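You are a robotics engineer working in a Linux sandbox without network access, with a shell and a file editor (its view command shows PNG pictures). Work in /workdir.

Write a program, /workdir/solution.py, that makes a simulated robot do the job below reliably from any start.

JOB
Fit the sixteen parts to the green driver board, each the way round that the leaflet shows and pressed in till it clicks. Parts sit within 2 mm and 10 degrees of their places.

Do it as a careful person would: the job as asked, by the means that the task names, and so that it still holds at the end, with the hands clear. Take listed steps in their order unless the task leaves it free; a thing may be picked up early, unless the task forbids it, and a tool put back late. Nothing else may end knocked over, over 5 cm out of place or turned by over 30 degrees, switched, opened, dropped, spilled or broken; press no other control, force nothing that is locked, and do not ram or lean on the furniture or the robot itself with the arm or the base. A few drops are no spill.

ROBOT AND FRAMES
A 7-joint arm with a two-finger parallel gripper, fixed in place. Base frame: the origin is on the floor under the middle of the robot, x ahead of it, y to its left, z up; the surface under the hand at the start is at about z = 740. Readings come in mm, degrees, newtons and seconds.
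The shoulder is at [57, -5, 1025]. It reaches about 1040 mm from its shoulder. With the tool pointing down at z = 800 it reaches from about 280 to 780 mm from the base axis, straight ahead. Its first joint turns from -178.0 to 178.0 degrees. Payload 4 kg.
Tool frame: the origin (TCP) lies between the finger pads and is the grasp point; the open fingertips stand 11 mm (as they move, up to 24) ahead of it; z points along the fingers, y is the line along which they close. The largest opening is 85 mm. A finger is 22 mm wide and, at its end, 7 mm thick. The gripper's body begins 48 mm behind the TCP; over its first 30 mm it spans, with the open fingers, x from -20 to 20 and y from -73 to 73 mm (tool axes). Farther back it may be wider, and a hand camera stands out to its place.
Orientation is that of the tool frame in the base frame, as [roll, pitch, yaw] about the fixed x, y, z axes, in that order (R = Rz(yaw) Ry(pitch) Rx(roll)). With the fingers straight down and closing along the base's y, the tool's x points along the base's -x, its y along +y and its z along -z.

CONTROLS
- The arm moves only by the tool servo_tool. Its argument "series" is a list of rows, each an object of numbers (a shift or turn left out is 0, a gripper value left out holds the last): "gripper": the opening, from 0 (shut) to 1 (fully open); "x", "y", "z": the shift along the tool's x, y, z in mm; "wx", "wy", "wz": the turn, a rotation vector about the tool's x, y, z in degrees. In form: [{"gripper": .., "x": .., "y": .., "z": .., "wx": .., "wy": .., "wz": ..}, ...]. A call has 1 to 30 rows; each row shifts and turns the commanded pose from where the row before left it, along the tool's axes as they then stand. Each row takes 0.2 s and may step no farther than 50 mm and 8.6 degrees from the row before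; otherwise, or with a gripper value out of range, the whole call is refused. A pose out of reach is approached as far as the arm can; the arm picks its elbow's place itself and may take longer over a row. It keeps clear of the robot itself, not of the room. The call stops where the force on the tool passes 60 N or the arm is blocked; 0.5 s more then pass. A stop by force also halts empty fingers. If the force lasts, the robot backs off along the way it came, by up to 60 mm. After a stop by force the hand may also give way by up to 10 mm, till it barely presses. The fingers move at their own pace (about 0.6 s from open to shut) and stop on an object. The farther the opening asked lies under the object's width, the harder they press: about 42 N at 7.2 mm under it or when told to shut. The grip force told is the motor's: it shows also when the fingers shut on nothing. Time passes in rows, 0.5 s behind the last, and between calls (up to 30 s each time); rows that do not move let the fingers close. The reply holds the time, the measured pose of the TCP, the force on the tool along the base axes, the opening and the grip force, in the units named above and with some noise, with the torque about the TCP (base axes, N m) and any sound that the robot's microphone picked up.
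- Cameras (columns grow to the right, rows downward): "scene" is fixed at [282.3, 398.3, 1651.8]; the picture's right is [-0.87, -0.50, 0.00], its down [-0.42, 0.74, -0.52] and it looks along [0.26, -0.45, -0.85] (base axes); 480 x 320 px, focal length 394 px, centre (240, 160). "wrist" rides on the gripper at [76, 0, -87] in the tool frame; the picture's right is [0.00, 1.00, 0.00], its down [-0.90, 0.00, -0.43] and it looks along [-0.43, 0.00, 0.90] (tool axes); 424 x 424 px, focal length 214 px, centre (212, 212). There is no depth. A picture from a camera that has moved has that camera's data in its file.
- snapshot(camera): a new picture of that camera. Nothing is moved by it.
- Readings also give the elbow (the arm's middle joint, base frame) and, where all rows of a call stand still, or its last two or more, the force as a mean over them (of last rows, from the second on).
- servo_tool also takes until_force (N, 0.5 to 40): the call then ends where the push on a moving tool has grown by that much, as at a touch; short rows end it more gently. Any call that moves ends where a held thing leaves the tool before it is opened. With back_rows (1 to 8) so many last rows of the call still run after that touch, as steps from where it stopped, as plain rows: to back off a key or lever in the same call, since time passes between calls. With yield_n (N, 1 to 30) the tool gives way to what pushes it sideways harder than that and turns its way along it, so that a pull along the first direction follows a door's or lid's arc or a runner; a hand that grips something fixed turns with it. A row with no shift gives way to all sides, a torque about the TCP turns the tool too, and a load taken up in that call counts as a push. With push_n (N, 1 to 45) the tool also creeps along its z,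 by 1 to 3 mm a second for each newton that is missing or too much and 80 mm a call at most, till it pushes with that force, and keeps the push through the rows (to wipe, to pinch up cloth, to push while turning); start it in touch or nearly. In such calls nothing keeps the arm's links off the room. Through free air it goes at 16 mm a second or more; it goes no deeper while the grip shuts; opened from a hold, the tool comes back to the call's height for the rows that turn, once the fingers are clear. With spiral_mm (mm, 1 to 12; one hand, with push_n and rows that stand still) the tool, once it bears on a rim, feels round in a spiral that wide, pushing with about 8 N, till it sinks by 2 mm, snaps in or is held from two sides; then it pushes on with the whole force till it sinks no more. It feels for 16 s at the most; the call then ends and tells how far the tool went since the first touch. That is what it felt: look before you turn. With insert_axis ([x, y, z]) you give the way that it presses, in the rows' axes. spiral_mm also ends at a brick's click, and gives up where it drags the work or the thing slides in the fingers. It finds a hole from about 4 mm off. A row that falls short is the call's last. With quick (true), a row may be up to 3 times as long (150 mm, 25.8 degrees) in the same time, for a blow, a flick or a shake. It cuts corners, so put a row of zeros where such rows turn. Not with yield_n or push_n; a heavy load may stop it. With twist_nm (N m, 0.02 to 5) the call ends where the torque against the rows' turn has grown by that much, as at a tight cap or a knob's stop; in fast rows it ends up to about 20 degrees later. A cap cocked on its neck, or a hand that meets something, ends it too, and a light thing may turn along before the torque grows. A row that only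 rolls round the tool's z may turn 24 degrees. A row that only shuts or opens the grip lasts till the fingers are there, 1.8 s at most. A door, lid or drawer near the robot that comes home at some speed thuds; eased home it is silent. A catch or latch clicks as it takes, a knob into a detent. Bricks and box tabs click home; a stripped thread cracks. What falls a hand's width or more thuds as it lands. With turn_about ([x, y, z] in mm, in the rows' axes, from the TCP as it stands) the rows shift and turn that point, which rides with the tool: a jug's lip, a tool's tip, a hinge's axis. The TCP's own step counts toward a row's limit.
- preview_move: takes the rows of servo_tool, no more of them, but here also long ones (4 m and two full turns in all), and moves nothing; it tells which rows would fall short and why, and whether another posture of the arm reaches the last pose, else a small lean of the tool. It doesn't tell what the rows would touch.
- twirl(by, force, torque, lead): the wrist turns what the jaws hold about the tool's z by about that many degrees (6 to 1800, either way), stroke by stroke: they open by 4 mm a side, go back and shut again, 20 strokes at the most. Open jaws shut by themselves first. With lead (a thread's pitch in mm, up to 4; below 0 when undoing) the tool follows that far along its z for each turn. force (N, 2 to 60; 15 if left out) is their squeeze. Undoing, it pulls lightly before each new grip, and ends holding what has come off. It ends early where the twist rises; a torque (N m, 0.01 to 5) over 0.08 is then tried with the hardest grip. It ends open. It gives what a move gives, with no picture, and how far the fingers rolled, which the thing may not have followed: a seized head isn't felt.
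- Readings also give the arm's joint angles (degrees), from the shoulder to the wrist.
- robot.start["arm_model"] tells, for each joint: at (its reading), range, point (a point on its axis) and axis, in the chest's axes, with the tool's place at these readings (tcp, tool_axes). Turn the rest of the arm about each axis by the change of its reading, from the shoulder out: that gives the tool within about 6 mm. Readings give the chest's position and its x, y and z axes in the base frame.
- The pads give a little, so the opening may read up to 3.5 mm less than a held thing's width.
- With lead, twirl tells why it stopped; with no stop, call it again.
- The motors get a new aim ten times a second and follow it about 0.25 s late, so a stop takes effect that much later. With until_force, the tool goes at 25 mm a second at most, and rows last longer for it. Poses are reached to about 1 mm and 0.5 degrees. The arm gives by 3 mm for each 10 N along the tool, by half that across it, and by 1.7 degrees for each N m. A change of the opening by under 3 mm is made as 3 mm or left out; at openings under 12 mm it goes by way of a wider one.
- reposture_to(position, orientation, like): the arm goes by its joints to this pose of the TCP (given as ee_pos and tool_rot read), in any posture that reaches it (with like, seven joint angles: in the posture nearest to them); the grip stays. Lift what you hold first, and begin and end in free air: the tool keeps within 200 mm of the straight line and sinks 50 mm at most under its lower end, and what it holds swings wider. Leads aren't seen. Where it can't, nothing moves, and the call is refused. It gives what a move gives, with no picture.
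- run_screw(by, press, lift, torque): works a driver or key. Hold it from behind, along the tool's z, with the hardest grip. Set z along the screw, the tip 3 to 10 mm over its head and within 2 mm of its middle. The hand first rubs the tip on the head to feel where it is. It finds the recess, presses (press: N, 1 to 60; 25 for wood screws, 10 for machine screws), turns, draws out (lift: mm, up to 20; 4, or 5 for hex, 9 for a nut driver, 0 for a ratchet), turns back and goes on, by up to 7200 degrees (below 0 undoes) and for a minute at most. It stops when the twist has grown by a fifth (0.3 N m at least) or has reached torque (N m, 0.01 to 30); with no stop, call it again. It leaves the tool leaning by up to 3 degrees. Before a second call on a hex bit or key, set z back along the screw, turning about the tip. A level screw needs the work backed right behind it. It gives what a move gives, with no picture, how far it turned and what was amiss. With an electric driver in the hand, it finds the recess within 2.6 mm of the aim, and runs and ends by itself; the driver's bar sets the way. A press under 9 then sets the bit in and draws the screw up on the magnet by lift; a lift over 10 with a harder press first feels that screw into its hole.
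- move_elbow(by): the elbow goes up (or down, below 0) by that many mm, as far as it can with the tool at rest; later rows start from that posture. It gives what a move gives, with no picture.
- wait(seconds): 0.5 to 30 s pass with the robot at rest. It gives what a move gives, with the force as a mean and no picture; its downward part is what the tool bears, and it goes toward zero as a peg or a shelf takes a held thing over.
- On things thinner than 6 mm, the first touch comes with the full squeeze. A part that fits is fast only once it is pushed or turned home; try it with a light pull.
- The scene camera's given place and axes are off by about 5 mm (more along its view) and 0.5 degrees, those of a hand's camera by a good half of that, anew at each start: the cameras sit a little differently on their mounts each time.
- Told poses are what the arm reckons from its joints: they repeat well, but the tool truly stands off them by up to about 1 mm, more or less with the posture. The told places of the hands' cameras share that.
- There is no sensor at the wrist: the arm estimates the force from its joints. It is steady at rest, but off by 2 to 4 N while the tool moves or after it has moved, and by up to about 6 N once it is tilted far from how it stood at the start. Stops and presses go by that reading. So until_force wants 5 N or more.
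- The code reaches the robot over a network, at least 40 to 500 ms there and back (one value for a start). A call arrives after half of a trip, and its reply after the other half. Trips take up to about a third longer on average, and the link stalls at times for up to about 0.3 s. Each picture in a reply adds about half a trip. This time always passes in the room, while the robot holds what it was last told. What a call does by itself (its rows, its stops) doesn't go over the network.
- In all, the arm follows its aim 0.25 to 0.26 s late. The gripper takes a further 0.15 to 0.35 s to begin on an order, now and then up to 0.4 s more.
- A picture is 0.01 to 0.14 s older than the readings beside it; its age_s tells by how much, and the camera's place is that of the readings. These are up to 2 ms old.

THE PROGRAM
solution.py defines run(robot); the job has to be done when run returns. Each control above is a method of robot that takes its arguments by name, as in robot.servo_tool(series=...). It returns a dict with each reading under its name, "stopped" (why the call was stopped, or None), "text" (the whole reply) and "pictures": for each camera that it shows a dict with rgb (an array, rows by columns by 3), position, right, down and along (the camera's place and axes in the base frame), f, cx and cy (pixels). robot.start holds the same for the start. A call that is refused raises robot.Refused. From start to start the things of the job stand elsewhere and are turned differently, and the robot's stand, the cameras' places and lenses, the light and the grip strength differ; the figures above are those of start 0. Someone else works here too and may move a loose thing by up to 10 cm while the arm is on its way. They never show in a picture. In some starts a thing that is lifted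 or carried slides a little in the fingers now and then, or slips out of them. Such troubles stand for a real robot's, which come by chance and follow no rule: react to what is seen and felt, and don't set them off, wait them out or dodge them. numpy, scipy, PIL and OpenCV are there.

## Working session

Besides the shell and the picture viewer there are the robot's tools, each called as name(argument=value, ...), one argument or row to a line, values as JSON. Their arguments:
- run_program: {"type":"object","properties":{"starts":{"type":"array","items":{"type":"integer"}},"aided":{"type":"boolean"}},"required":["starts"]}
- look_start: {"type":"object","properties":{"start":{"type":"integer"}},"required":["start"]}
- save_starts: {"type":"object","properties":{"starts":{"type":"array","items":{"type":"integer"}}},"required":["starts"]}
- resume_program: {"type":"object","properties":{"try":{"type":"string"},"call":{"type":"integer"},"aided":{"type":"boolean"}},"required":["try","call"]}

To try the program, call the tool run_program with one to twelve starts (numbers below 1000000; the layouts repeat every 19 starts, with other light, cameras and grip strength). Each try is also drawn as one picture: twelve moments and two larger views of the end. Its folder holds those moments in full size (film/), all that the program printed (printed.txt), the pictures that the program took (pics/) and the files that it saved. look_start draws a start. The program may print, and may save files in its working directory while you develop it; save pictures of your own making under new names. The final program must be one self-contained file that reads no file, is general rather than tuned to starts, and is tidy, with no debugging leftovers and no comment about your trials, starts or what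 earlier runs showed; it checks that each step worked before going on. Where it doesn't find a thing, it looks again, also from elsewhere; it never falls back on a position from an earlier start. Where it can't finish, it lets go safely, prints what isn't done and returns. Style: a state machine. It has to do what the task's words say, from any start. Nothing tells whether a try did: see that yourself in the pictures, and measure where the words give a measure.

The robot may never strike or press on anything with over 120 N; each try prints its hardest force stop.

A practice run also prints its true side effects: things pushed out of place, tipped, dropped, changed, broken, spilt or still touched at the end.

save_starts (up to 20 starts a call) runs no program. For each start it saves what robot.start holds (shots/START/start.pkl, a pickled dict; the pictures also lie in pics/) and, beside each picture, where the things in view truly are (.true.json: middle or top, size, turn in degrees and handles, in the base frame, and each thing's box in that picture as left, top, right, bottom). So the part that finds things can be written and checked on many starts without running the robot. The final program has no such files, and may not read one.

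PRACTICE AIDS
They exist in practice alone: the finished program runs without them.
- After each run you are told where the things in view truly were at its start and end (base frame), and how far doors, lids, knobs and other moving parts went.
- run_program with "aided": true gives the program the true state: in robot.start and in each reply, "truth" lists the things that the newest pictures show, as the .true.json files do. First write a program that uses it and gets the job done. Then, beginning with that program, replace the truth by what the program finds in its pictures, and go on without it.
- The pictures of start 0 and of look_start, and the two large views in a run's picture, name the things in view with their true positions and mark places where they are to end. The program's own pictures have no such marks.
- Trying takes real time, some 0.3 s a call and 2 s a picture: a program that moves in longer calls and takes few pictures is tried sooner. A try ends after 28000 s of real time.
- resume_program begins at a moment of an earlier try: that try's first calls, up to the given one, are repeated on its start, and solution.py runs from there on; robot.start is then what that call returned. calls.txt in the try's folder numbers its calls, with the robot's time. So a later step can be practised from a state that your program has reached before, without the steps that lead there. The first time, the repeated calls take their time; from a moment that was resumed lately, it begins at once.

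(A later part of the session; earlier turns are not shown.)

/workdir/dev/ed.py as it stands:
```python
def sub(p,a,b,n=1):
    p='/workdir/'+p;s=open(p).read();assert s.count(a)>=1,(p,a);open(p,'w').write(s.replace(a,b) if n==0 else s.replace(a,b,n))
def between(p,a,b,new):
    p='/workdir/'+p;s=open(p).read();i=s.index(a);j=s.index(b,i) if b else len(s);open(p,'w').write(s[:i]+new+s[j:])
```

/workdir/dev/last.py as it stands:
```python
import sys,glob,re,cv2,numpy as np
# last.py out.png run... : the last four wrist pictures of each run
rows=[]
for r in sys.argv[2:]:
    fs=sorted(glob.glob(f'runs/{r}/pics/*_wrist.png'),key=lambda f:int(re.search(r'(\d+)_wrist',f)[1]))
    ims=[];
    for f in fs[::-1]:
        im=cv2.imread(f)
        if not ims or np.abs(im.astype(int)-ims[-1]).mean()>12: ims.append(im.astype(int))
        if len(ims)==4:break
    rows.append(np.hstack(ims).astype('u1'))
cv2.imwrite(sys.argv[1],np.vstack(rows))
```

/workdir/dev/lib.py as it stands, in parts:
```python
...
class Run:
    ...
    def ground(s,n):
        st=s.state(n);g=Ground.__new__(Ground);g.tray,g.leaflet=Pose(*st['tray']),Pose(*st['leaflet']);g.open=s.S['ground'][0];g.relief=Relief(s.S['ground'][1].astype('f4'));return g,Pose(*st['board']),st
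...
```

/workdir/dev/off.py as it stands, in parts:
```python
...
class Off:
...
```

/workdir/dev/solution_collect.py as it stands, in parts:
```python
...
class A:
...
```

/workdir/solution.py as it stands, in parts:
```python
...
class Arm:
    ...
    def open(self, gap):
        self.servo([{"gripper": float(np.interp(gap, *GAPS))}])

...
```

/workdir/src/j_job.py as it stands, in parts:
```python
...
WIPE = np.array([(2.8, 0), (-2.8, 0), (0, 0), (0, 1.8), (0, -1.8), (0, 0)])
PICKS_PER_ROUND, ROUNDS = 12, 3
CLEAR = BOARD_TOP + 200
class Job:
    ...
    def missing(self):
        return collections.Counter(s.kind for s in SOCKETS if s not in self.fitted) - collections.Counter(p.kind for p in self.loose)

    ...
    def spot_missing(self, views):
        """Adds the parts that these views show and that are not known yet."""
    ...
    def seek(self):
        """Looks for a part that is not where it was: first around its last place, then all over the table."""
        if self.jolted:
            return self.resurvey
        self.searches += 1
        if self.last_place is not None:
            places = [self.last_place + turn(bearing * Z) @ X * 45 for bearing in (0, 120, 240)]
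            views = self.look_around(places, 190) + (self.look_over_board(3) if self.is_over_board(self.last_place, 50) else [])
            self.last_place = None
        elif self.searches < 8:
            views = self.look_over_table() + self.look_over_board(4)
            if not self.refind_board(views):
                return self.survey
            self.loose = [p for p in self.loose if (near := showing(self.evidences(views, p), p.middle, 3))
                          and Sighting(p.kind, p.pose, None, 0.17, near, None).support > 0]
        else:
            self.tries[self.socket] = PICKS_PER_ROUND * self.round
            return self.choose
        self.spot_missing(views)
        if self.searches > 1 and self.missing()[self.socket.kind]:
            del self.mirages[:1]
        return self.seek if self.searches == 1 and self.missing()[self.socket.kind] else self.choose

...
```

View /workdir/pics/last.png

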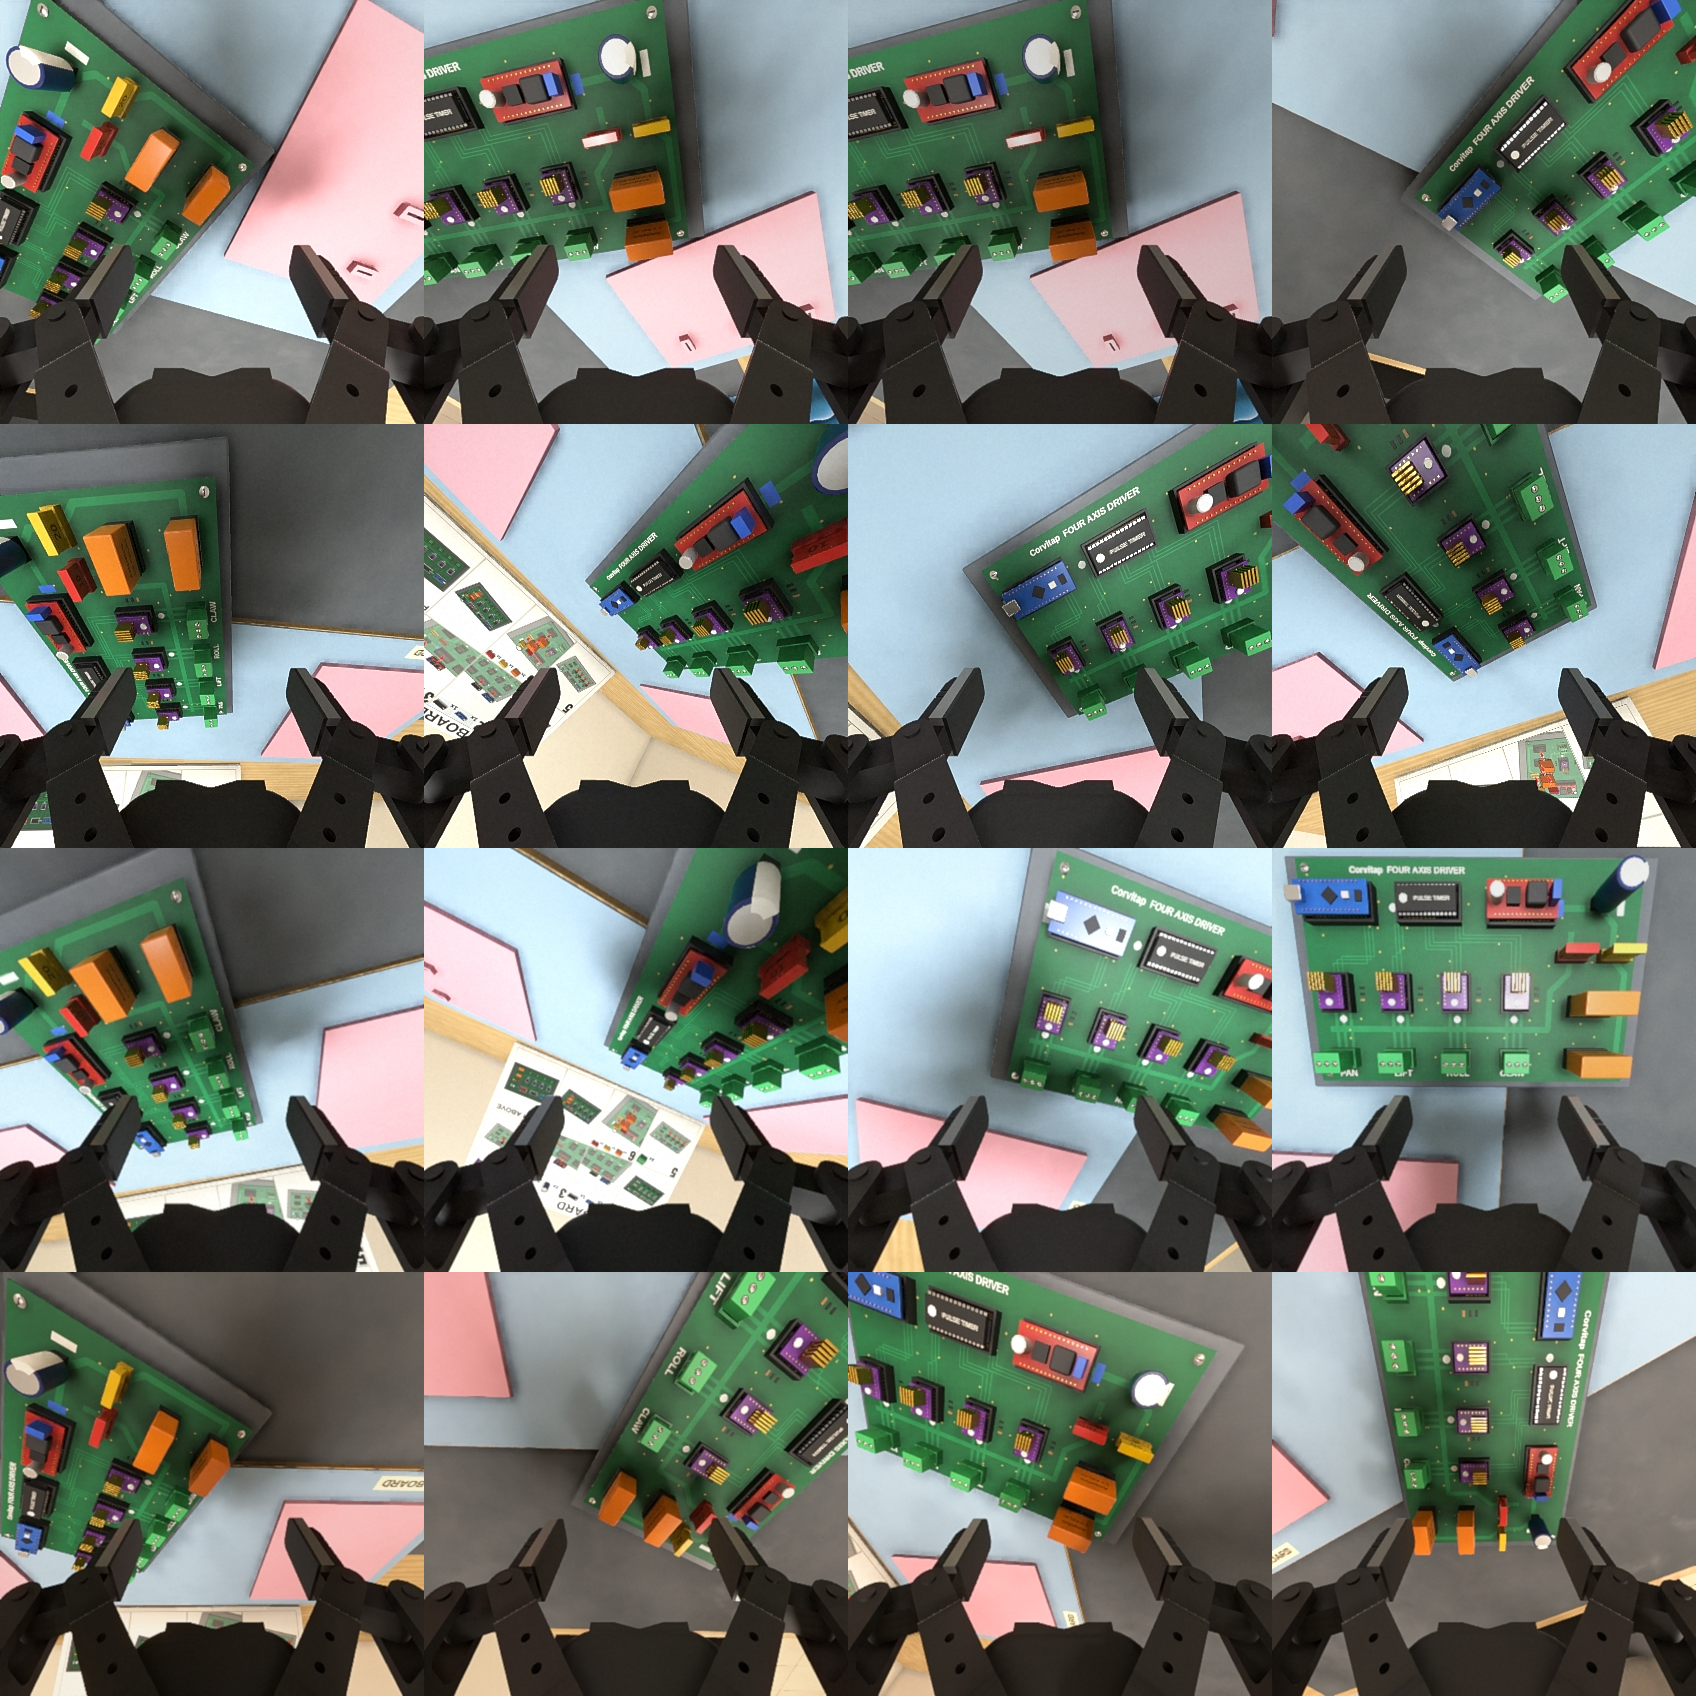

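View /workdir/pics/last2.png

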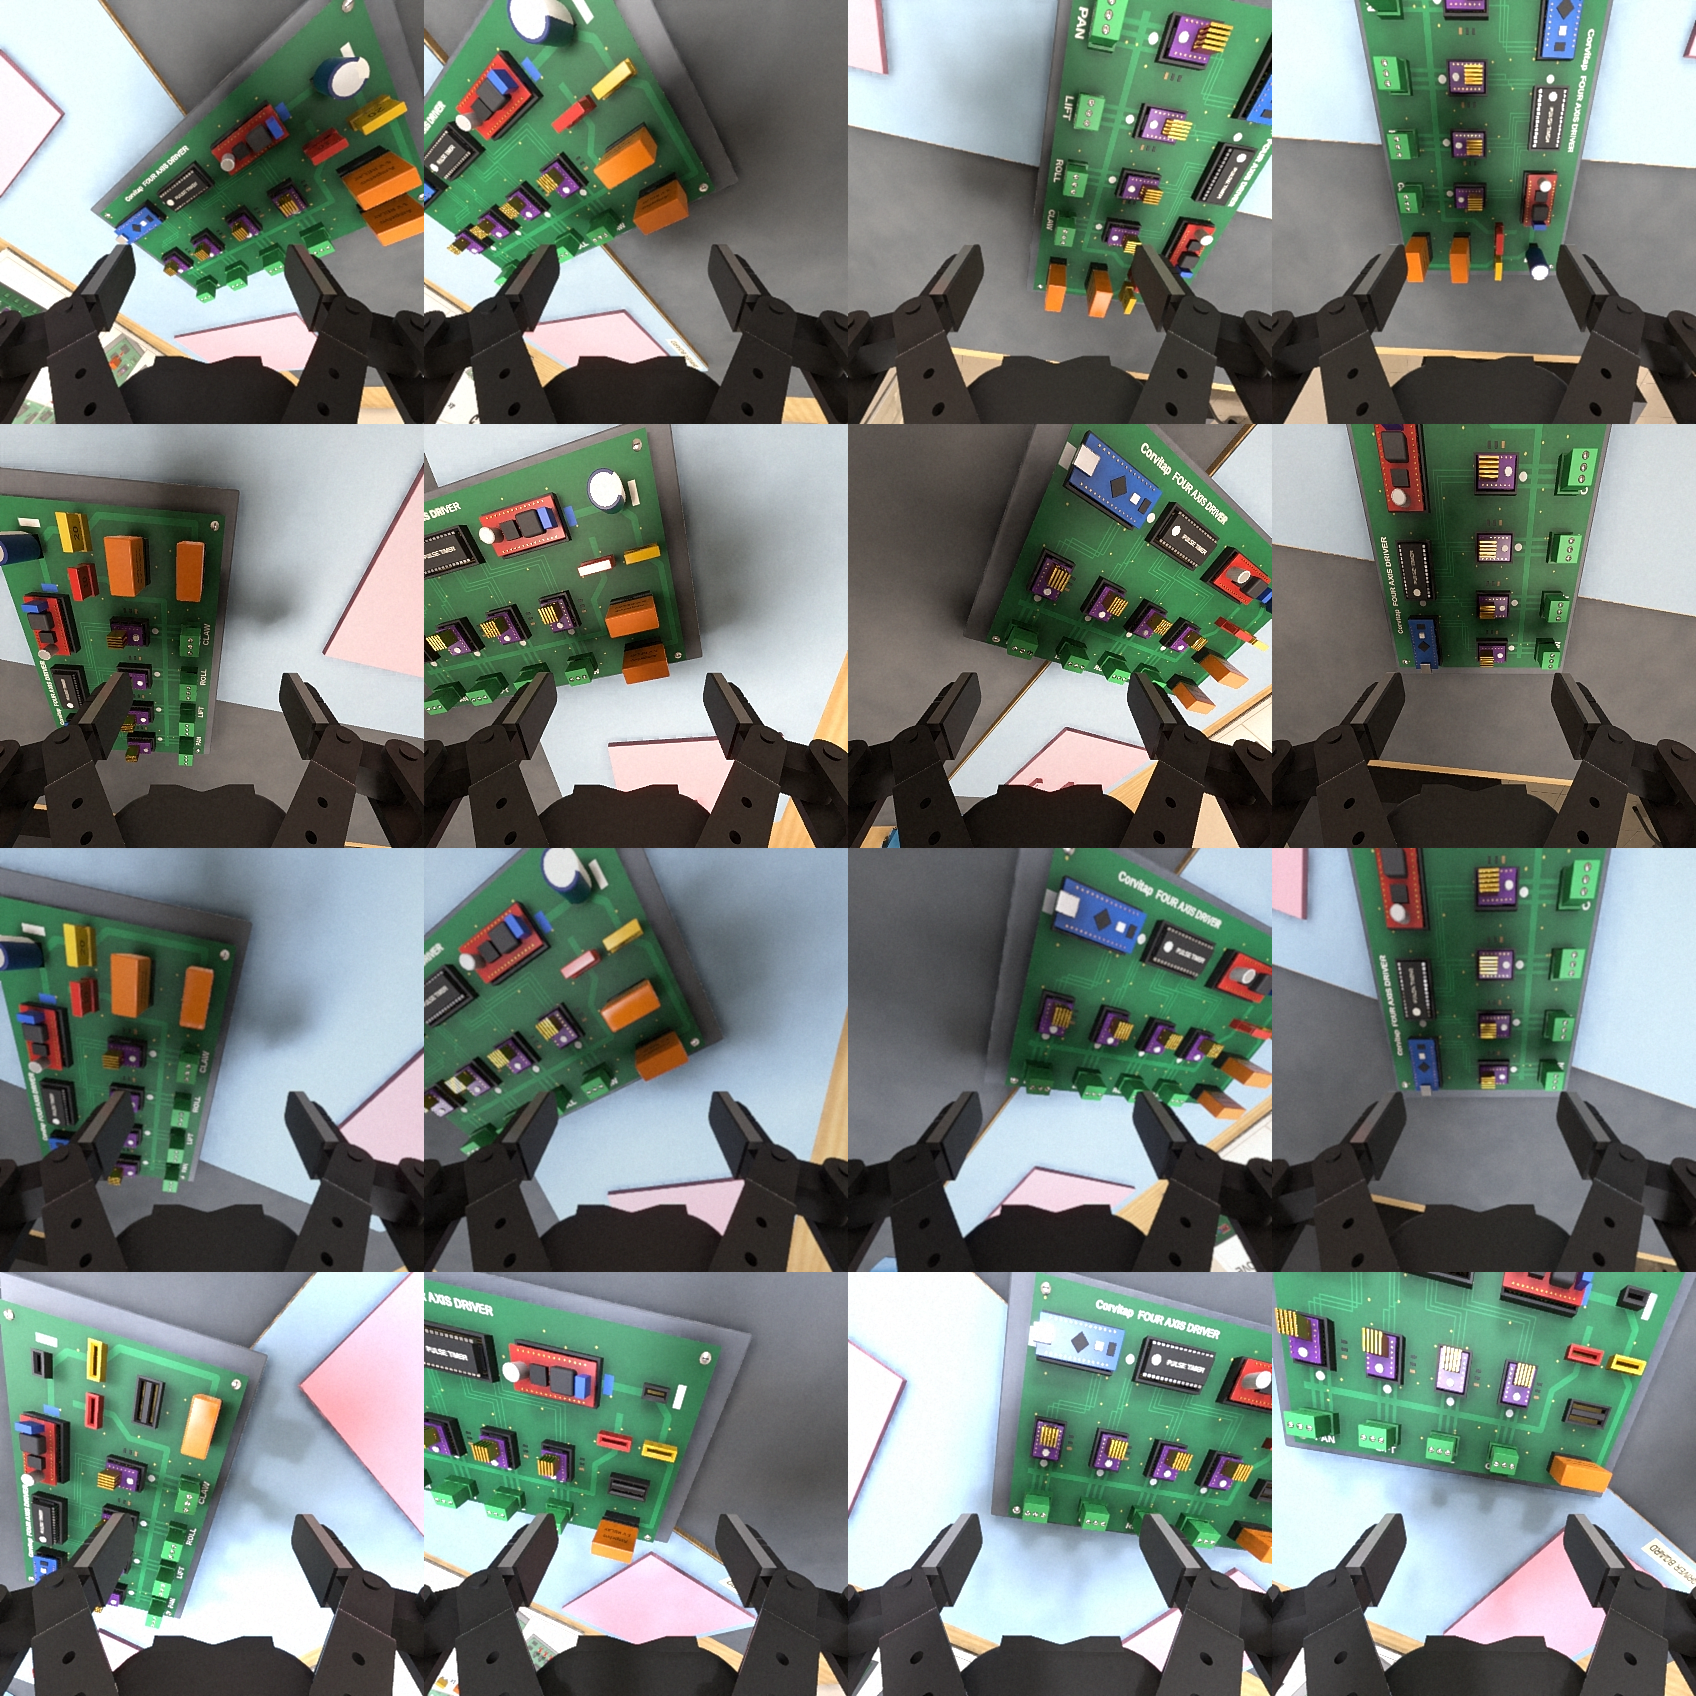

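```bash
cd /workdir && python3 - <<'EOF'
exec(open('dev/ed.py').read())
sub('src/j_job.py','PICKS_PER_ROUND, ROUNDS = 12, 3','PICKS_PER_ROUND, ROUNDS, MOST_SURVEYS = 12, 3, 28')
sub('src/j_job.py','elif self.searches < 8:','elif self.searches < 8 and self.surveys < MOST_SURVEYS:')
EOF
rm -f runs/043_start135/off.pkl
cat > dev/z7.py <<'EOF'
exec(open('dev/off.py').read())
o=Off('043_start135');job=o.job;print('tray',job.ground.tray.t,'board',job.board.t)
job.spot_missing(o.views)
for p in job.loose: print(p.kind,np.round(p.middle),round(float(p.support),2))
print('missing',job.missing())
EOF
python3 dev/z7.py; cat dev/build.sh; dev/build.sh final; diff solution.py bak/040/solution.py | grep -c '^[<>]'; python3 -m pyflakes solution.py 2>&1 | head; python3 -m py_compile solution.py && awk 'length>135' solution.py | wc -l; mkdir -p bak/044 && cp -r src solution.py bak/044/; free -m
```

```text
tray [654.38 -34.54 740.  ] board [503.8  -23.38 771.25]
power module [680. -35. 759.] 1198.55
controller [717. 104. 754.] 1179.11
relay [716.  52. 765.] 899.39
relay [ 731. -255.  771.] 895.22
plug [604. 347. 747.] 751.72
capacitor [ 494. -315.  749.] 746.15
chip [677. 276. 759.] 624.93
plug [515. 251. 756.] 538.31
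plug [581. 275. 768.] 512.93
red fuse [ 569. -330.  753.] 492.61
yellow fuse [ 568. -296.  752.] 475.36
plug [799. 210. 762.] 464.31
driver [783. 250. 757.] 440.24
driver [786. 106. 759.] 350.62
driver [620. 266. 765.] 221.48
driver [515. 206. 759.] 195.19
missing Counter()
#!/bin/bash
# usage: build.sh [final | extra python lines]
cd /workdir
if [ "$1" = final ]; then cat src/*.py > solution.py; else cat src/*.py dev/trace.py > solution.py; printf '%s\n' "$@" >> solution.py; fi
python3 -c "import ast;ast.parse(open('solution.py').read())" && wc -l solution.py
2510 solution.py
40
python3.13: No module named pyflakes
0
               total        used        free      shared  buff/cache   available
Mem:            3984         484        2945          13         850        3500
Swap:              0           0           0
```

run_program(
  starts=[138,140,141,143,150,152,153,154],
)

```text
start 138: the program ran to its end; ended at 1590 s after 974 calls; force stops 0; side effects: none; picture: runs/044_start138/film.png
truly, at the start (base frame, mm): driver board middle [494.0, -11.0, 758.0], turned -159.0 degrees; controller module middle [666.0, 207.0, 762.0], turned 2.0 degrees; pulse timer chip middle [762.0, 300.0, 760.0], turned -41.0 degrees; power module middle [764.0, -93.0, 759.0], turned 44.0 degrees; capacitor middle [773.0, -214.0, 760.0], turned 81.0 degrees; motor driver middle [650.0, 165.0, 759.0], turned 76.0 degrees; terminal plug middle [589.0, 180.0, 765.0], turned 51.0 degrees; motor driver middle [639.0, 399.0, 747.0], turned -34.0 degrees; terminal plug middle [589.0, 211.0, 765.0], turned 92.0 degrees; motor driver middle [524.0, 197.0, 759.0], turned 143.0 degrees; terminal plug middle [474.0, 190.0, 750.0], turned -67.0 degrees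; motor driver middle [566.0, 332.0, 765.0], turned -140.0 degrees; terminal plug middle [530.0, 295.0, 759.0], turned 89.0 degrees; relay middle [694.0, -85.0, 765.0], turned 147.0 degrees; red fuse middle [617.0, -230.0, 757.0], turned -157.0 degrees; relay middle [651.0, -303.0, 771.0], turned -80.0 degrees
truly, at the end (base frame, mm): driver board middle [494.0, -10.0, 758.0], turned -159.0 degrees; controller module middle [586.0, -21.0, 776.0], turned -159.0 degrees; pulse timer chip middle [533.0, -42.0, 772.0], turned -159.0 degrees; power module middle [479.0, -63.0, 774.0], turned -158.0 degrees; capacitor middle [432.0, -84.0, 776.0], turned -160.0 degrees; motor driver middle [536.0, 17.0, 777.0], turned -159.0 degrees; terminal plug middle [520.0, 59.0, 775.0], turned -159.0 degrees; motor driver middle [461.0, -12.0, 773.0], turned -159.0 degrees; terminal plug middle [483.0, 45.0, 773.0], turned -159.0 degrees; motor driver middle [573.0, 32.0, 779.0], turned -159.0 degrees; terminal plug middle [557.0, 74.0, 777.0], turned -159.0 degrees; motor driver middle [499.0, 3.0, 775.0], turned -159.0 degrees; terminal plug middle [445.0, 30.0, 771.0], turned -158.0 degrees; relay middle [412.0, -23.0, 776.0], turned 21.0 degrees; red fuse middle [436.0, -48.0, 770.0], turned 21.0 degrees; relay middle [399.0, 11.0, 776.0], turned -159.0 degrees
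The capacitor has left the fingers.
All sixteen parts are fitted.

start 140: the program ran to its end; ended at 2256 s after 1421 calls; force stops 0; side effects: none; picture: runs/044_start140/film.png
truly, at the start (base frame, mm): driver board middle [590.0, 88.0, 761.0], turned 24.0 degrees; controller module middle [663.0, 280.0, 762.0], turned -65.0 degrees; pulse timer chip middle [658.0, 429.0, 750.0], turned -86.0 degrees; power module middle [743.0, -79.0, 759.0], turned 3.0 degrees; capacitor middle [729.0, -276.0, 757.0], turned 180.0 degrees; motor driver middle [782.0, 207.0, 759.0], turned -126.0 degrees; terminal plug middle [783.0, 337.0, 755.0], turned 95.0 degrees; motor driver middle [620.0, 408.0, 759.0], turned -53.0 degrees; relay middle [761.0, 1.0, 765.0], turned -69.0 degrees; red fuse middle [521.0, -126.0, 751.0], turned -90.0 degrees; relay middle [646.0, -230.0, 771.0], turned 7.0 degrees; yellow fuse middle [664.0, -274.0, 751.0], turned -110.0 degrees; driver project board middle [655.0, 65.0, 751.0], turned -90.0 degrees; blue wiping cloth middle [625.0, -438.0, 754.0], its own corners [[751.0, -549.0, 741.0], [753.0, -358.0, 741.0], [501.0, -347.0, 741.0], [495.0, -506.0, 741.0]], 45% lying open
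truly, at the end (base frame, mm): driver board middle [591.0, 88.0, 761.0], turned 24.0 degrees; controller module middle [498.0, 95.0, 774.0], turned 24.0 degrees; pulse timer chip middle [550.0, 118.0, 773.0], turned 24.0 degrees; power module middle [603.0, 141.0, 777.0], turned 24.0 degrees; capacitor middle [649.0, 164.0, 782.0], turned 22.0 degrees; motor driver middle [513.0, 42.0, 777.0], turned 24.0 degrees; terminal plug middle [641.0, 50.0, 776.0], turned 24.0 degrees; motor driver middle [622.0, 91.0, 777.0], turned 24.0 degrees; terminal plug middle [531.0, 1.0, 776.0], turned 24.0 degrees; motor driver middle [549.0, 59.0, 777.0], turned 24.0 degrees; terminal plug middle [568.0, 18.0, 776.0], turned 24.0 degrees; motor driver middle [586.0, 75.0, 777.0], turned 24.0 degrees; terminal plug middle [604.0, 34.0, 776.0], turned 24.0 degrees; relay middle [672.0, 104.0, 783.0], turned -156.0 degrees; red fuse middle [645.0, 127.0, 776.0], turned -156.0 degrees; relay middle [686.0, 71.0, 783.0], turned -156.0 degrees
The red fuse has left the fingers.
All sixteen parts are fitted.

start 141: the program ran to its end; ended at 1980 s after 1151 calls; force stops 0; side effects: none; picture: runs/044_start141/film.png
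truly, at the start (base frame, mm): driver board middle [597.0, -60.0, 760.0], turned 180.0 degrees; controller module middle [757.0, 51.0, 756.0], turned -165.0 degrees; pulse timer chip middle [640.0, 63.0, 754.0], turned 172.0 degrees; power module middle [767.0, -61.0, 759.0], turned -138.0 degrees; capacitor middle [480.0, -267.0, 748.0], turned 176.0 degrees; motor driver middle [831.0, 92.0, 747.0], turned 179.0 degrees; terminal plug middle [565.0, 163.0, 759.0], turned 143.0 degrees; motor driver middle [797.0, 308.0, 759.0], turned -72.0 degrees; terminal plug middle [604.0, 286.0, 765.0], turned 79.0 degrees; motor driver middle [590.0, 198.0, 765.0], turned -68.0 degrees; terminal plug middle [571.0, 301.0, 765.0], turned 146.0 degrees; motor driver middle [531.0, 287.0, 759.0], turned -106.0 degrees; terminal plug middle [577.0, 359.0, 759.0], turned -7.0 degrees; relay middle [756.0, -162.0, 771.0], turned -1.0 degrees; red fuse middle [568.0, -174.0, 751.0], turned -115.0 degrees; relay middle [629.0, -354.0, 746.0], turned 11.0 degrees
truly, at the end (base frame, mm): driver board middle [597.0, -59.0, 760.0], turned 180.0 degrees; controller module middle [680.0, -103.0, 774.0], turned 180.0 degrees; pulse timer chip middle [623.0, -103.0, 772.0], turned 179.0 degrees; power module middle [565.0, -103.0, 776.0], turned 179.0 degrees; capacitor middle [513.0, -104.0, 780.0], turned 177.0 degrees; motor driver middle [647.0, -49.0, 777.0], turned 179.0 degrees; terminal plug middle [688.0, -5.0, 776.0], turned 180.0 degrees; motor driver middle [567.0, -49.0, 776.0], turned 179.0 degrees; terminal plug middle [647.0, -4.0, 776.0], turned 180.0 degrees; motor driver middle [687.0, -49.0, 777.0], turned -180.0 degrees; terminal plug middle [607.0, -4.0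, 775.0], turned -180.0 degrees; motor driver middle [607.0, -49.0, 776.0], turned 179.0 degrees; terminal plug middle [568.0, -4.0, 775.0], turned 179.0 degrees; relay middle [518.0, -41.0, 781.0], turned 0.0 degrees; red fuse middle [531.0, -72.0, 774.0], turned 0.0 degrees; relay middle [517.0, -4.0, 781.0], turned 0.0 degrees
All sixteen parts are fitted.

start 143: the program ran to its end; ended at 1703 s after 1075 calls; force stops 0; side effects: none; picture: runs/044_start143/film.png
truly, at the start (base frame, mm): driver board middle [587.0, -12.0, 760.0], turned -166.0 degrees; controller module middle [740.0, 166.0, 762.0], turned -84.0 degrees; pulse timer chip middle [649.0, 254.0, 760.0], turned -83.0 degrees; power module middle [749.0, -245.0, 765.0], turned 0.0 degrees; capacitor middle [658.0, -322.0, 763.0], turned 24.0 degrees; motor driver middle [794.0, 163.0, 759.0], turned 107.0 degrees; terminal plug middle [778.0, 194.0, 759.0], turned 168.0 degrees; motor driver middle [705.0, 309.0, 759.0], turned 141.0 degrees; terminal plug middle [597.0, 285.0, 765.0], turned 21.0 degrees; motor driver middle [598.0, 159.0, 765.0], turned -16.0 degrees; terminal plug middle [505.0, 156.0, 759.0], turned -133.0 degrees; motor driver middle [474.0, 221.0, 750.0], turned 170.0 degrees; terminal plug middle [523.0, 204.0, 759.0], turned 43.0 degrees; relay middle [793.0, 63.0, 765.0], turned 25.0 degrees; red fuse middle [644.0, -336.0, 757.0], turned 119.0 degrees; relay middle [630.0, -187.0, 765.0], turned -15.0 degrees
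truly, at the end (base frame, mm): driver board middle [587.0, -11.0, 760.0], turned -166.0 degrees; controller module middle [678.0, -34.0, 774.0], turned -166.0 degrees; pulse timer chip middle [623.0, -48.0, 771.0], turned -166.0 degrees; power module middle [566.0, -62.0, 776.0], turned -166.0 degrees; capacitor middle [516.0, -76.0, 780.0], turned -162.0 degrees; motor driver middle [633.0, 11.0, 777.0], turned -166.0 degrees; terminal plug middle [622.0, 54.0, 776.0], turned -166.0 degrees; motor driver middle [555.0, -9.0, 776.0], turned -166.0 degrees; terminal plug middle [544.0, 35.0, 775.0], turned -166.0 degrees; motor driver middle [672.0, 20.0, 777.0], turned -166.0 degrees; terminal plug middle [660.0, 64.0, 776.0], turned -166.0 degrees; motor driver middle [594.0, 1.0, 776.0], turned -166.0 degrees; terminal plug middle [583.0, 45.0, 776.0], turned -166.0 degrees; relay middle [496.0, 22.0, 781.0], turned -166.0 degrees; red fuse middle [526.0, -41.0, 774.0], turned 14.0 degrees; relay middle [505.0, -13.0, 781.0], turned 14.0 degrees
All sixteen parts are fitted.

start 150: the program ran to its end; ended at 1633 s after 1035 calls; force stops 0; side effects: none; picture: runs/044_start150/film.png
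truly, at the start (base frame, mm): driver board middle [566.0, 36.0, 759.0], turned 0.0 degrees; controller module middle [820.0, 218.0, 756.0], turned 11.0 degrees; pulse timer chip middle [820.0, 374.0, 760.0], turned -149.0 degrees; power module middle [741.0, 224.0, 759.0], turned 110.0 degrees; capacitor middle [573.0, -230.0, 757.0], turned 94.0 degrees; motor driver middle [798.0, 114.0, 759.0], turned 18.0 degrees; terminal plug middle [644.0, 235.0, 759.0], turned 110.0 degrees; motor driver middle [583.0, 223.0, 759.0], turned 169.0 degrees; terminal plug middle [594.0, 417.0, 765.0], turned 15.0 degrees; motor driver middle [632.0, 390.0, 765.0], turned 15.0 degrees; terminal plug middle [664.0, 395.0, 765.0], turned -22.0 degrees; motor driver middle [528.0, 379.0, 750.0], turned 62.0 degrees; terminal plug middle [599.0, 337.0, 765.0], turned -98.0 degrees; relay middle [822.0, -25.0, 765.0], turned -102.0 degrees; red fuse middle [664.0, -199.0, 757.0], turned -59.0 degrees; relay middle [644.0, 157.0, 765.0], turned -97.0 degrees
truly, at the end (base frame, mm): driver board middle [566.0, 36.0, 759.0], turned 0.0 degrees; controller module middle [483.0, 80.0, 771.0], turned -1.0 degrees; pulse timer chip middle [540.0, 80.0, 770.0], turned 0.0 degrees; power module middle [598.0, 80.0, 775.0], turned 0.0 degrees; capacitor middle [649.0, 82.0, 781.0], turned 5.0 degrees; motor driver middle [516.0, 26.0, 774.0], turned 1.0 degrees; terminal plug middle [475.0, -19.0, 773.0], turned 0.0 degrees; motor driver middle [476.0, 26.0, 774.0], turned 0.0 degrees; terminal plug middle [596.0, -19.0, 775.0], turned 0.0 degrees; motor driver middle [596.0, 26.0, 776.0], turned 1.0 degrees; terminal plug middle [556.0, -19.0, 774.0], turned 0.0 degrees; motor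 driver middle [556.0, 26.0, 775.0], turned 0.0 degrees; terminal plug middle [516.0, -19.0, 774.0], turned 0.0 degrees; relay middle [645.0, -18.0, 782.0], turned -179.0 degrees; red fuse middle [632.0, 50.0, 775.0], turned 180.0 degrees; relay middle [646.0, 18.0, 782.0], turned -1.0 degrees
All sixteen parts are fitted.

start 152: the program ran to its end; ended at 1719 s after 1024 calls; force stops 0; side effects: none; picture: runs/044_start152/film.png
truly, at the start (base frame, mm): driver board middle [514.0, -128.0, 761.0], turned 59.0 degrees; controller module middle [762.0, -160.0, 756.0], turned -137.0 degrees; pulse timer chip middle [693.0, 250.0, 760.0], turned -136.0 degrees; power module middle [694.0, -102.0, 759.0], turned -63.0 degrees; capacitor middle [550.0, -338.0, 757.0], turned 56.0 degrees; motor driver middle [742.0, 79.0, 759.0], turned 28.0 degrees; terminal plug middle [532.0, 130.0, 757.0], turned 172.0 degrees; motor driver middle [623.0, 54.0, 759.0], turned 152.0 degrees; terminal plug middle [610.0, 298.0, 759.0], turned 2.0 degrees; motor driver middle [591.0, 223.0, 765.0], turned -25.0 degrees; terminal plug middle [610.0, 331.0, 750.0], turned -118.0 degrees; motor driver middle [474.0, 161.0, 750.0], turned 163.0 degrees; terminal plug middle [534.0, 215.0, 759.0], turned 146.0 degrees; relay middle [798.0, -55.0, 765.0], turned -114.0 degrees; relay middle [794.0, -369.0, 765.0], turned 150.0 degrees; yellow fuse middle [715.0, -365.0, 756.0], turned 59.0 degrees
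truly, at the end (base frame, mm): driver board middle [516.0, -129.0, 761.0], turned 59.0 degrees; controller module middle [435.0, -177.0, 774.0], turned 59.0 degrees; pulse timer chip middle [465.0, -128.0, 773.0], turned 58.0 degrees; power module middle [494.0, -79.0, 777.0], turned 59.0 degrees; capacitor middle [519.0, -33.0, 782.0], turned 57.0 degrees; motor driver middle [519.0, -143.0, 777.0], turned 59.0 degrees; terminal plug middle [517.0, -234.0, 777.0], turned 59.0 degrees; motor driver middle [478.0, -211.0, 777.0], turned 58.0 degrees; terminal plug middle [558.0, -166.0, 776.0], turned 60.0 degrees; motor driver middle [540.0, -108.0, 777.0], turned 59.0 degrees; terminal plug middle [578.0, -131.0, 776.0], turned 60.0 degrees; motor driver middle [498.0, -177.0, 777.0], turned 59.0 degrees; terminal plug middle [537.0, -200.0, 776.0], turned 59.0 degrees; relay middle [572.0, -70.0, 783.0], turned 59.0 degrees; red fuse middle [538.0, -65.0, 776.0], turned -121.0 degrees; relay middle [603.0, -88.0, 783.0], turned -121.0 degrees
All sixteen parts are fitted.

start 153: the program ran to its end; ended at 1674 s after 1022 calls; force stops 0; side effects: none; picture: runs/044_start153/film.png
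truly, at the start (base frame, mm): driver board middle [586.0, 146.0, 761.0], turned 100.0 degrees; controller module middle [756.0, 77.0, 756.0], turned 86.0 degrees; pulse timer chip middle [798.0, 392.0, 754.0], turned 56.0 degrees; power module middle [714.0, -23.0, 765.0], turned 88.0 degrees; capacitor middle [683.0, -79.0, 763.0], turned 26.0 degrees; motor driver middle [802.0, 225.0, 759.0], turned -34.0 degrees; terminal plug middle [572.0, 328.0, 765.0], turned 38.0 degrees; motor driver middle [686.0, 510.0, 759.0], turned -18.0 degrees; terminal plug middle [627.0, 363.0, 765.0], turned -122.0 degrees; motor driver middle [553.0, 460.0, 765.0], turned -90.0 degrees; terminal plug middle [520.0, 489.0, 759.0], turned -103.0 degrees; motor driver middle [626.0, 526.0, 750.0], turned -106.0 degrees; terminal plug middle [514.0, 419.0, 759.0], turned 117.0 degrees; relay middle [748.0, 149.0, 765.0], turned 105.0 degrees; red fuse middle [565.0, -172.0, 751.0], turned 139.0 degrees; relay middle [530.0, -143.0, 765.0], turned 129.0 degrees
truly, at the end (base frame, mm): driver board middle [586.0, 146.0, 761.0], turned 100.0 degrees; controller module middle [558.0, 56.0, 774.0], turned 100.0 degrees; pulse timer chip middle [547.0, 112.0, 772.0], turned 100.0 degrees; power module middle [537.0, 169.0, 777.0], turned 101.0 degrees; capacitor middle [525.0, 220.0, 782.0], turned 99.0 degrees; motor driver middle [612.0, 59.0, 777.0], turned 100.0 degrees; terminal plug middle [656.0, 67.0, 776.0], turned 100.0 degrees; motor driver middle [598.0, 138.0, 777.0], turned 101.0 degrees; terminal plug middle [649.0, 107.0, 776.0], turned 100.0 degrees; motor driver middle [605.0, 98.0, 777.0], turned 100.0 degrees; terminal plug middle [634.0, 186.0, 776.0],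 turned 101.0 degrees; motor driver middle [590.0, 177.0, 777.0], turned 100.0 degrees; terminal plug middle [642.0, 146.0, 776.0], turned 100.0 degrees; relay middle [589.0, 228.0, 783.0], turned 101.0 degrees; red fuse middle [560.0, 208.0, 776.0], turned -80.0 degrees; relay middle [625.0, 234.0, 783.0], turned -80.0 degrees
The plug has left the fingers.
All sixteen parts are fitted.

start 154: the program ran to its end; ended at 1707 s after 1072 calls; force stops 1, the hardest at 60 N; side effects: none; picture: runs/044_start154/film.png
truly, at the start (base frame, mm): driver board middle [504.0, -23.0, 760.0], turned 117.0 degrees; controller module middle [717.0, 104.0, 756.0], turned -38.0 degrees; pulse timer chip middle [676.0, 277.0, 760.0], turned 147.0 degrees; power module middle [679.0, -36.0, 759.0], turned 145.0 degrees; capacitor middle [494.0, -315.0, 749.0], turned -105.0 degrees; motor driver middle [785.0, 104.0, 759.0], turned -50.0 degrees; terminal plug middle [799.0, 210.0, 759.0], turned 130.0 degrees; motor driver middle [782.0, 250.0, 759.0], turned -174.0 degrees; terminal plug middle [582.0, 273.0, 765.0], turned 33.0 degrees; motor driver middle [621.0, 265.0, 765.0], turned -74.0 degrees; terminal plug middle [604.0, 345.0, 746.0], turned 7.0 degrees; motor driver middle [517.0, 206.0, 759.0], turned -123.0 degrees; terminal plug middle [518.0, 248.0, 757.0], turned 28.0 degrees; relay middle [715.0, 50.0, 765.0], turned -103.0 degrees; red fuse middle [568.0, -331.0, 754.0], turned 50.0 degrees; relay middle [730.0, -256.0, 771.0], turned -76.0 degrees
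truly, at the end (base frame, mm): driver board middle [505.0, -23.0, 760.0], turned 117.0 degrees; controller module middle [502.0, -118.0, 772.0], turned 117.0 degrees; pulse timer chip middle [477.0, -67.0, 769.0], turned 116.0 degrees; power module middle [450.0, -15.0, 772.0], turned 117.0 degrees; capacitor middle [425.0, 31.0, 775.0], turned 118.0 degrees; motor driver middle [535.0, -63.0, 778.0], turned 117.0 degrees; terminal plug middle [557.0, -7.0, 781.0], turned 117.0 degrees; motor driver middle [499.0, 8.0, 776.0], turned 117.0 degrees; terminal plug middle [575.0, -43.0, 781.0], turned 117.0 degrees; motor driver middle [517.0, -28.0, 777.0], turned 117.0 degrees; terminal plug middle [539.0, 28.0, 778.0], turned 117.0 degrees; motor driver middle [553.0, -99.0, 779.0], turned 116.0 degrees; terminal plug middle [593.0, -79.0, 782.0], turned 116.0 degrees; relay middle [484.0, 56.0, 781.0], turned 116.0 degrees; red fuse middle [462.0, 30.0, 772.0], turned -63.0 degrees; relay middle [516.0, 72.0, 783.0], turned 117.0 degrees
All sixteen parts are fitted.
```

```bash
cd /workdir && cat > dev/z8.py <<'EOF'
import numpy as np
# end truth of run 044: board, then (kind,x,y,z,yaw)
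R={138:"494 -10 -159|c 586 -21 776 -159|h 533 -42 772 -159|w 479 -63 774 -158|k 432 -84 776 -160|d 536 17 777 -159|p 520 59 775 -159|d 461 -12 773 -159|p 483 45 773 -159|d 573 32 779 -159|p 557 74 777 -159|d 499 3 775 -159|p 445 30 771 -158|r 412 -23 776 21|f 436 -48 770 21|r 399 11 776 -159",
140:"591 88 24|c 498 95 774 24|h 550 118 773 24|w 603 141 777 24|k 649 164 782 22|d 513 42 777 24|p 641 50 776 24|d 622 91 777 24|p 531 1 776 24|d 549 59 777 24|p 568 18 776 24|d 586 75 777 24|p 604 34 776 24|r 672 104 783 -156|f 645 127 776 -156|r 686 71 783 -156",
141:"597 -59 180|c 680 -103 774 180|h 623 -103 772 179|w 565 -103 776 179|k 513 -104 780 177|d 647 -49 777 179|p 688 -5 776 180|d 567 -49 776 179|p 647 -4 776 180|d 687 -49 777 -180|p 607 -4 775 -180|d 607 -49 776 179|p 568 -4 775 179|r 518 -41 781 0|f 531 -72 774 0|r 517 -4 781 0",
143:"587 -11 -166|c 678 -34 774 -166|h 623 -48 771 -166|w 566 -62 776 -166|k 516 -76 780 -162|d 633 11 777 -166|p 622 54 776 -166|d 555 -9 776 -166|p 544 35 775 -166|d 672 20 777 -166|p 660 64 776 -166|d 594 1 776 -166|p 583 45 776 -166|r 496 22 781 -166|f 526 -41 774 14|r 505 -13 781 14",
150:"566 36 0|c 483 80 771 -1|h 540 80 770 0|w 598 80 775 0|k 649 82 781 5|d 516 26 774 1|p 475 -19 773 0|d 476 26 774 0|p 596 -19 775 0|d 596 26 776 1|p 556 -19 774 0|d 556 26 775 0|p 516 -19 774 0|r 645 -18 782 -179|f 632 50 775 180|r 646 18 782 -1",
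152:"516 -129 59|c 435 -177 774 59|h 465 -128 773 58|w 494 -79 777 59|k 519 -33 782 57|d 519 -143 777 59|p 517 -234 777 59|d 478 -211 777 58|p 558 -166 776 60|d 540 -108 777 59|p 578 -131 776 60|d 498 -177 777 59|p 537 -200 776 59|r 572 -70 783 59|f 538 -65 776 -121|r 603 -88 783 -121",
153:"586 146 100|c 558 56 774 100|h 547 112 772 100|w 537 169 777 101|k 525 220 782 99|d 612 59 777 100|p 656 67 776 100|d 598 138 777 101|p 649 107 776 100|d 605 98 777 100|p 634 186 776 101|d 590 177 777 100|p 642 146 776 100|r 589 228 783 101|f 560 208 776 -80|r 625 234 783 -80",
154:"505 -23 117|c 502 -118 772 117|h 477 -67 769 116|w 450 -15 772 117|k 425 31 775 118|d 535 -63 778 117|p 557 -7 781 117|d 499 8 776 117|p 575 -43 781 117|d 517 -28 777 117|p 539 28 778 117|d 553 -99 779 116|p 593 -79 782 116|r 484 56 781 116|f 462 30 772 -63|r 516 72 783 117"}
H={'c':([(-82,44)],774),'h':([(-25,44)],772.5),'w':([(33,44)],777),'k':([(85,46)],782),'d':([(x,-10) for x in(-89,-49,-9,31)],777),'p':([(x,-54) for x in(-89,-49,-9,31)],776),'r':([(81,-18),(81,-54)],783),'f':([(67,14)],776)}
for s,t in R.items():
    b,*ps=t.split('|');bx,by,a=map(float,b.split());c,n=np.cos(np.radians(a)),np.sin(np.radians(a));E=[]
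    for p in ps:
        k,*v=p.split();x,y,z,w=map(float,v);l=np.array([c*(x-bx)+n*(y-by),-n*(x-bx)+c*(y-by)])
        h=min(H[k][0],key=lambda h:np.linalg.norm(l-h));m=180 if k in'rf' else 360
        E.append([*h,*(l-h),z-H[k][1],(w-a+m/2)%m-m/2])
    E=np.array(E);A=np.c_[np.ones(15),E[:,:2]];dz=E[:,4]-A@np.linalg.lstsq(A,E[:,4],rcond=None)[0];d=E[:,2:4]-E[:,2:4].mean(0)
    print(s,'sockets',len({tuple(e[:2]) for e in E}),'max xy %.1f (mean shift %s)'%(np.linalg.norm(d,axis=1).max(),np.round(E[:,2:4].mean(0),1)),'max dz %.1f'%abs(dz).max(),'max turn %.0f'%abs(E[:,5]).max())
EOF
python3 dev/z8.py; python3 dev/last.py pics/last.png 044_start138 044_start140 044_start141 044_start143; python3 dev/last.py pics/last2.png 044_start150 044_start152 044_start153 044_start154; grep -v "servo_tool$\|snapshot$\|reposture_to$" runs/044_start154/calls.txt | head; head -5 runs/044_start154/calls.txt; cat dev/u10.py | head -30
```

```text
138 sockets 15 max xy 1.5 (mean shift [ 0.1 -0.3]) max dz 0.4 max turn 1
140 sockets 15 max xy 0.9 (mean shift [-0.9 -0.3]) max dz 0.4 max turn 2
141 sockets 15 max xy 1.0 (mean shift [-1.2 -0.4]) max dz 0.3 max turn 3
143 sockets 15 max xy 1.2 (mean shift [-0.6 -0.1]) max dz 0.7 max turn 4
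150 sockets 15 max xy 1.1 (mean shift [-1.2 -0.3]) max dz 0.5 max turn 5
152 sockets 15 max xy 1.2 (mean shift [-1.   0.1]) max dz 0.7 max turn 2
153 sockets 15 max xy 1.4 (mean shift [-1.1 -0.1]) max dz 0.4 max turn 1
154 sockets 15 max xy 1.0 (mean shift [-0.8  1. ]) max dz 1.4 max turn 1
1 0.1 s preview_move
4 6.9 s preview_move
8 10.8 s preview_move
12 14.7 s preview_move
16 18.6 s preview_move
19 21.4 s preview_move
23 25.3 s preview_move
26 28.9 s preview_move
30 32.5 s preview_move
34 35.8 s preview_move
1 0.1 s preview_move
2 6.4 s servo_tool
3 6.5 s snapshot
4 6.9 s preview_move
5 10.2 s servo_tool
import glob,json,sys,numpy as np
d='runs/'+sys.argv[1];a,b=float(sys.argv[2]),float(sys.argv[3])
fs=sorted(glob.glob(d+'/pics/*_wrist.json'),key=lambda f:int(f.split('/')[-1].split('_')[0]))[1:]
C=[l.split() for l in open(d+'/calls.txt')];out=[];k=0;moves=0
for i,c in enumerate(C):
    if c[3]=='snapshot':
        f=fs[k];k+=1
        if a<=float(c[1])<=b and not(i+1<len(C) and C[i+1][3]=='snapshot'):
            j=json.load(open(f));p=np.array(j['position']);R=np.c_[j['right'],j['down'],j['along']]
            T=R@np.array([[0,1,0],[-.9026,0,-.4305],[-.4305,0,.9026]]);t=p-T@(76,0,-87)
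            out.append('%s[%d moves] p%d@%ds(%d,%d,%d)'%('\n' if moves>6 else '',moves,int(f.split('/')[-1].split('_')[0]),float(c[1]),*t))
        if not(i+1<len(C) and C[i+1][3]=='snapshot'): moves=0
    elif c[3]!='preview_move': moves+=1
print(' '.join(out).replace('[1 moves] ',''))
```

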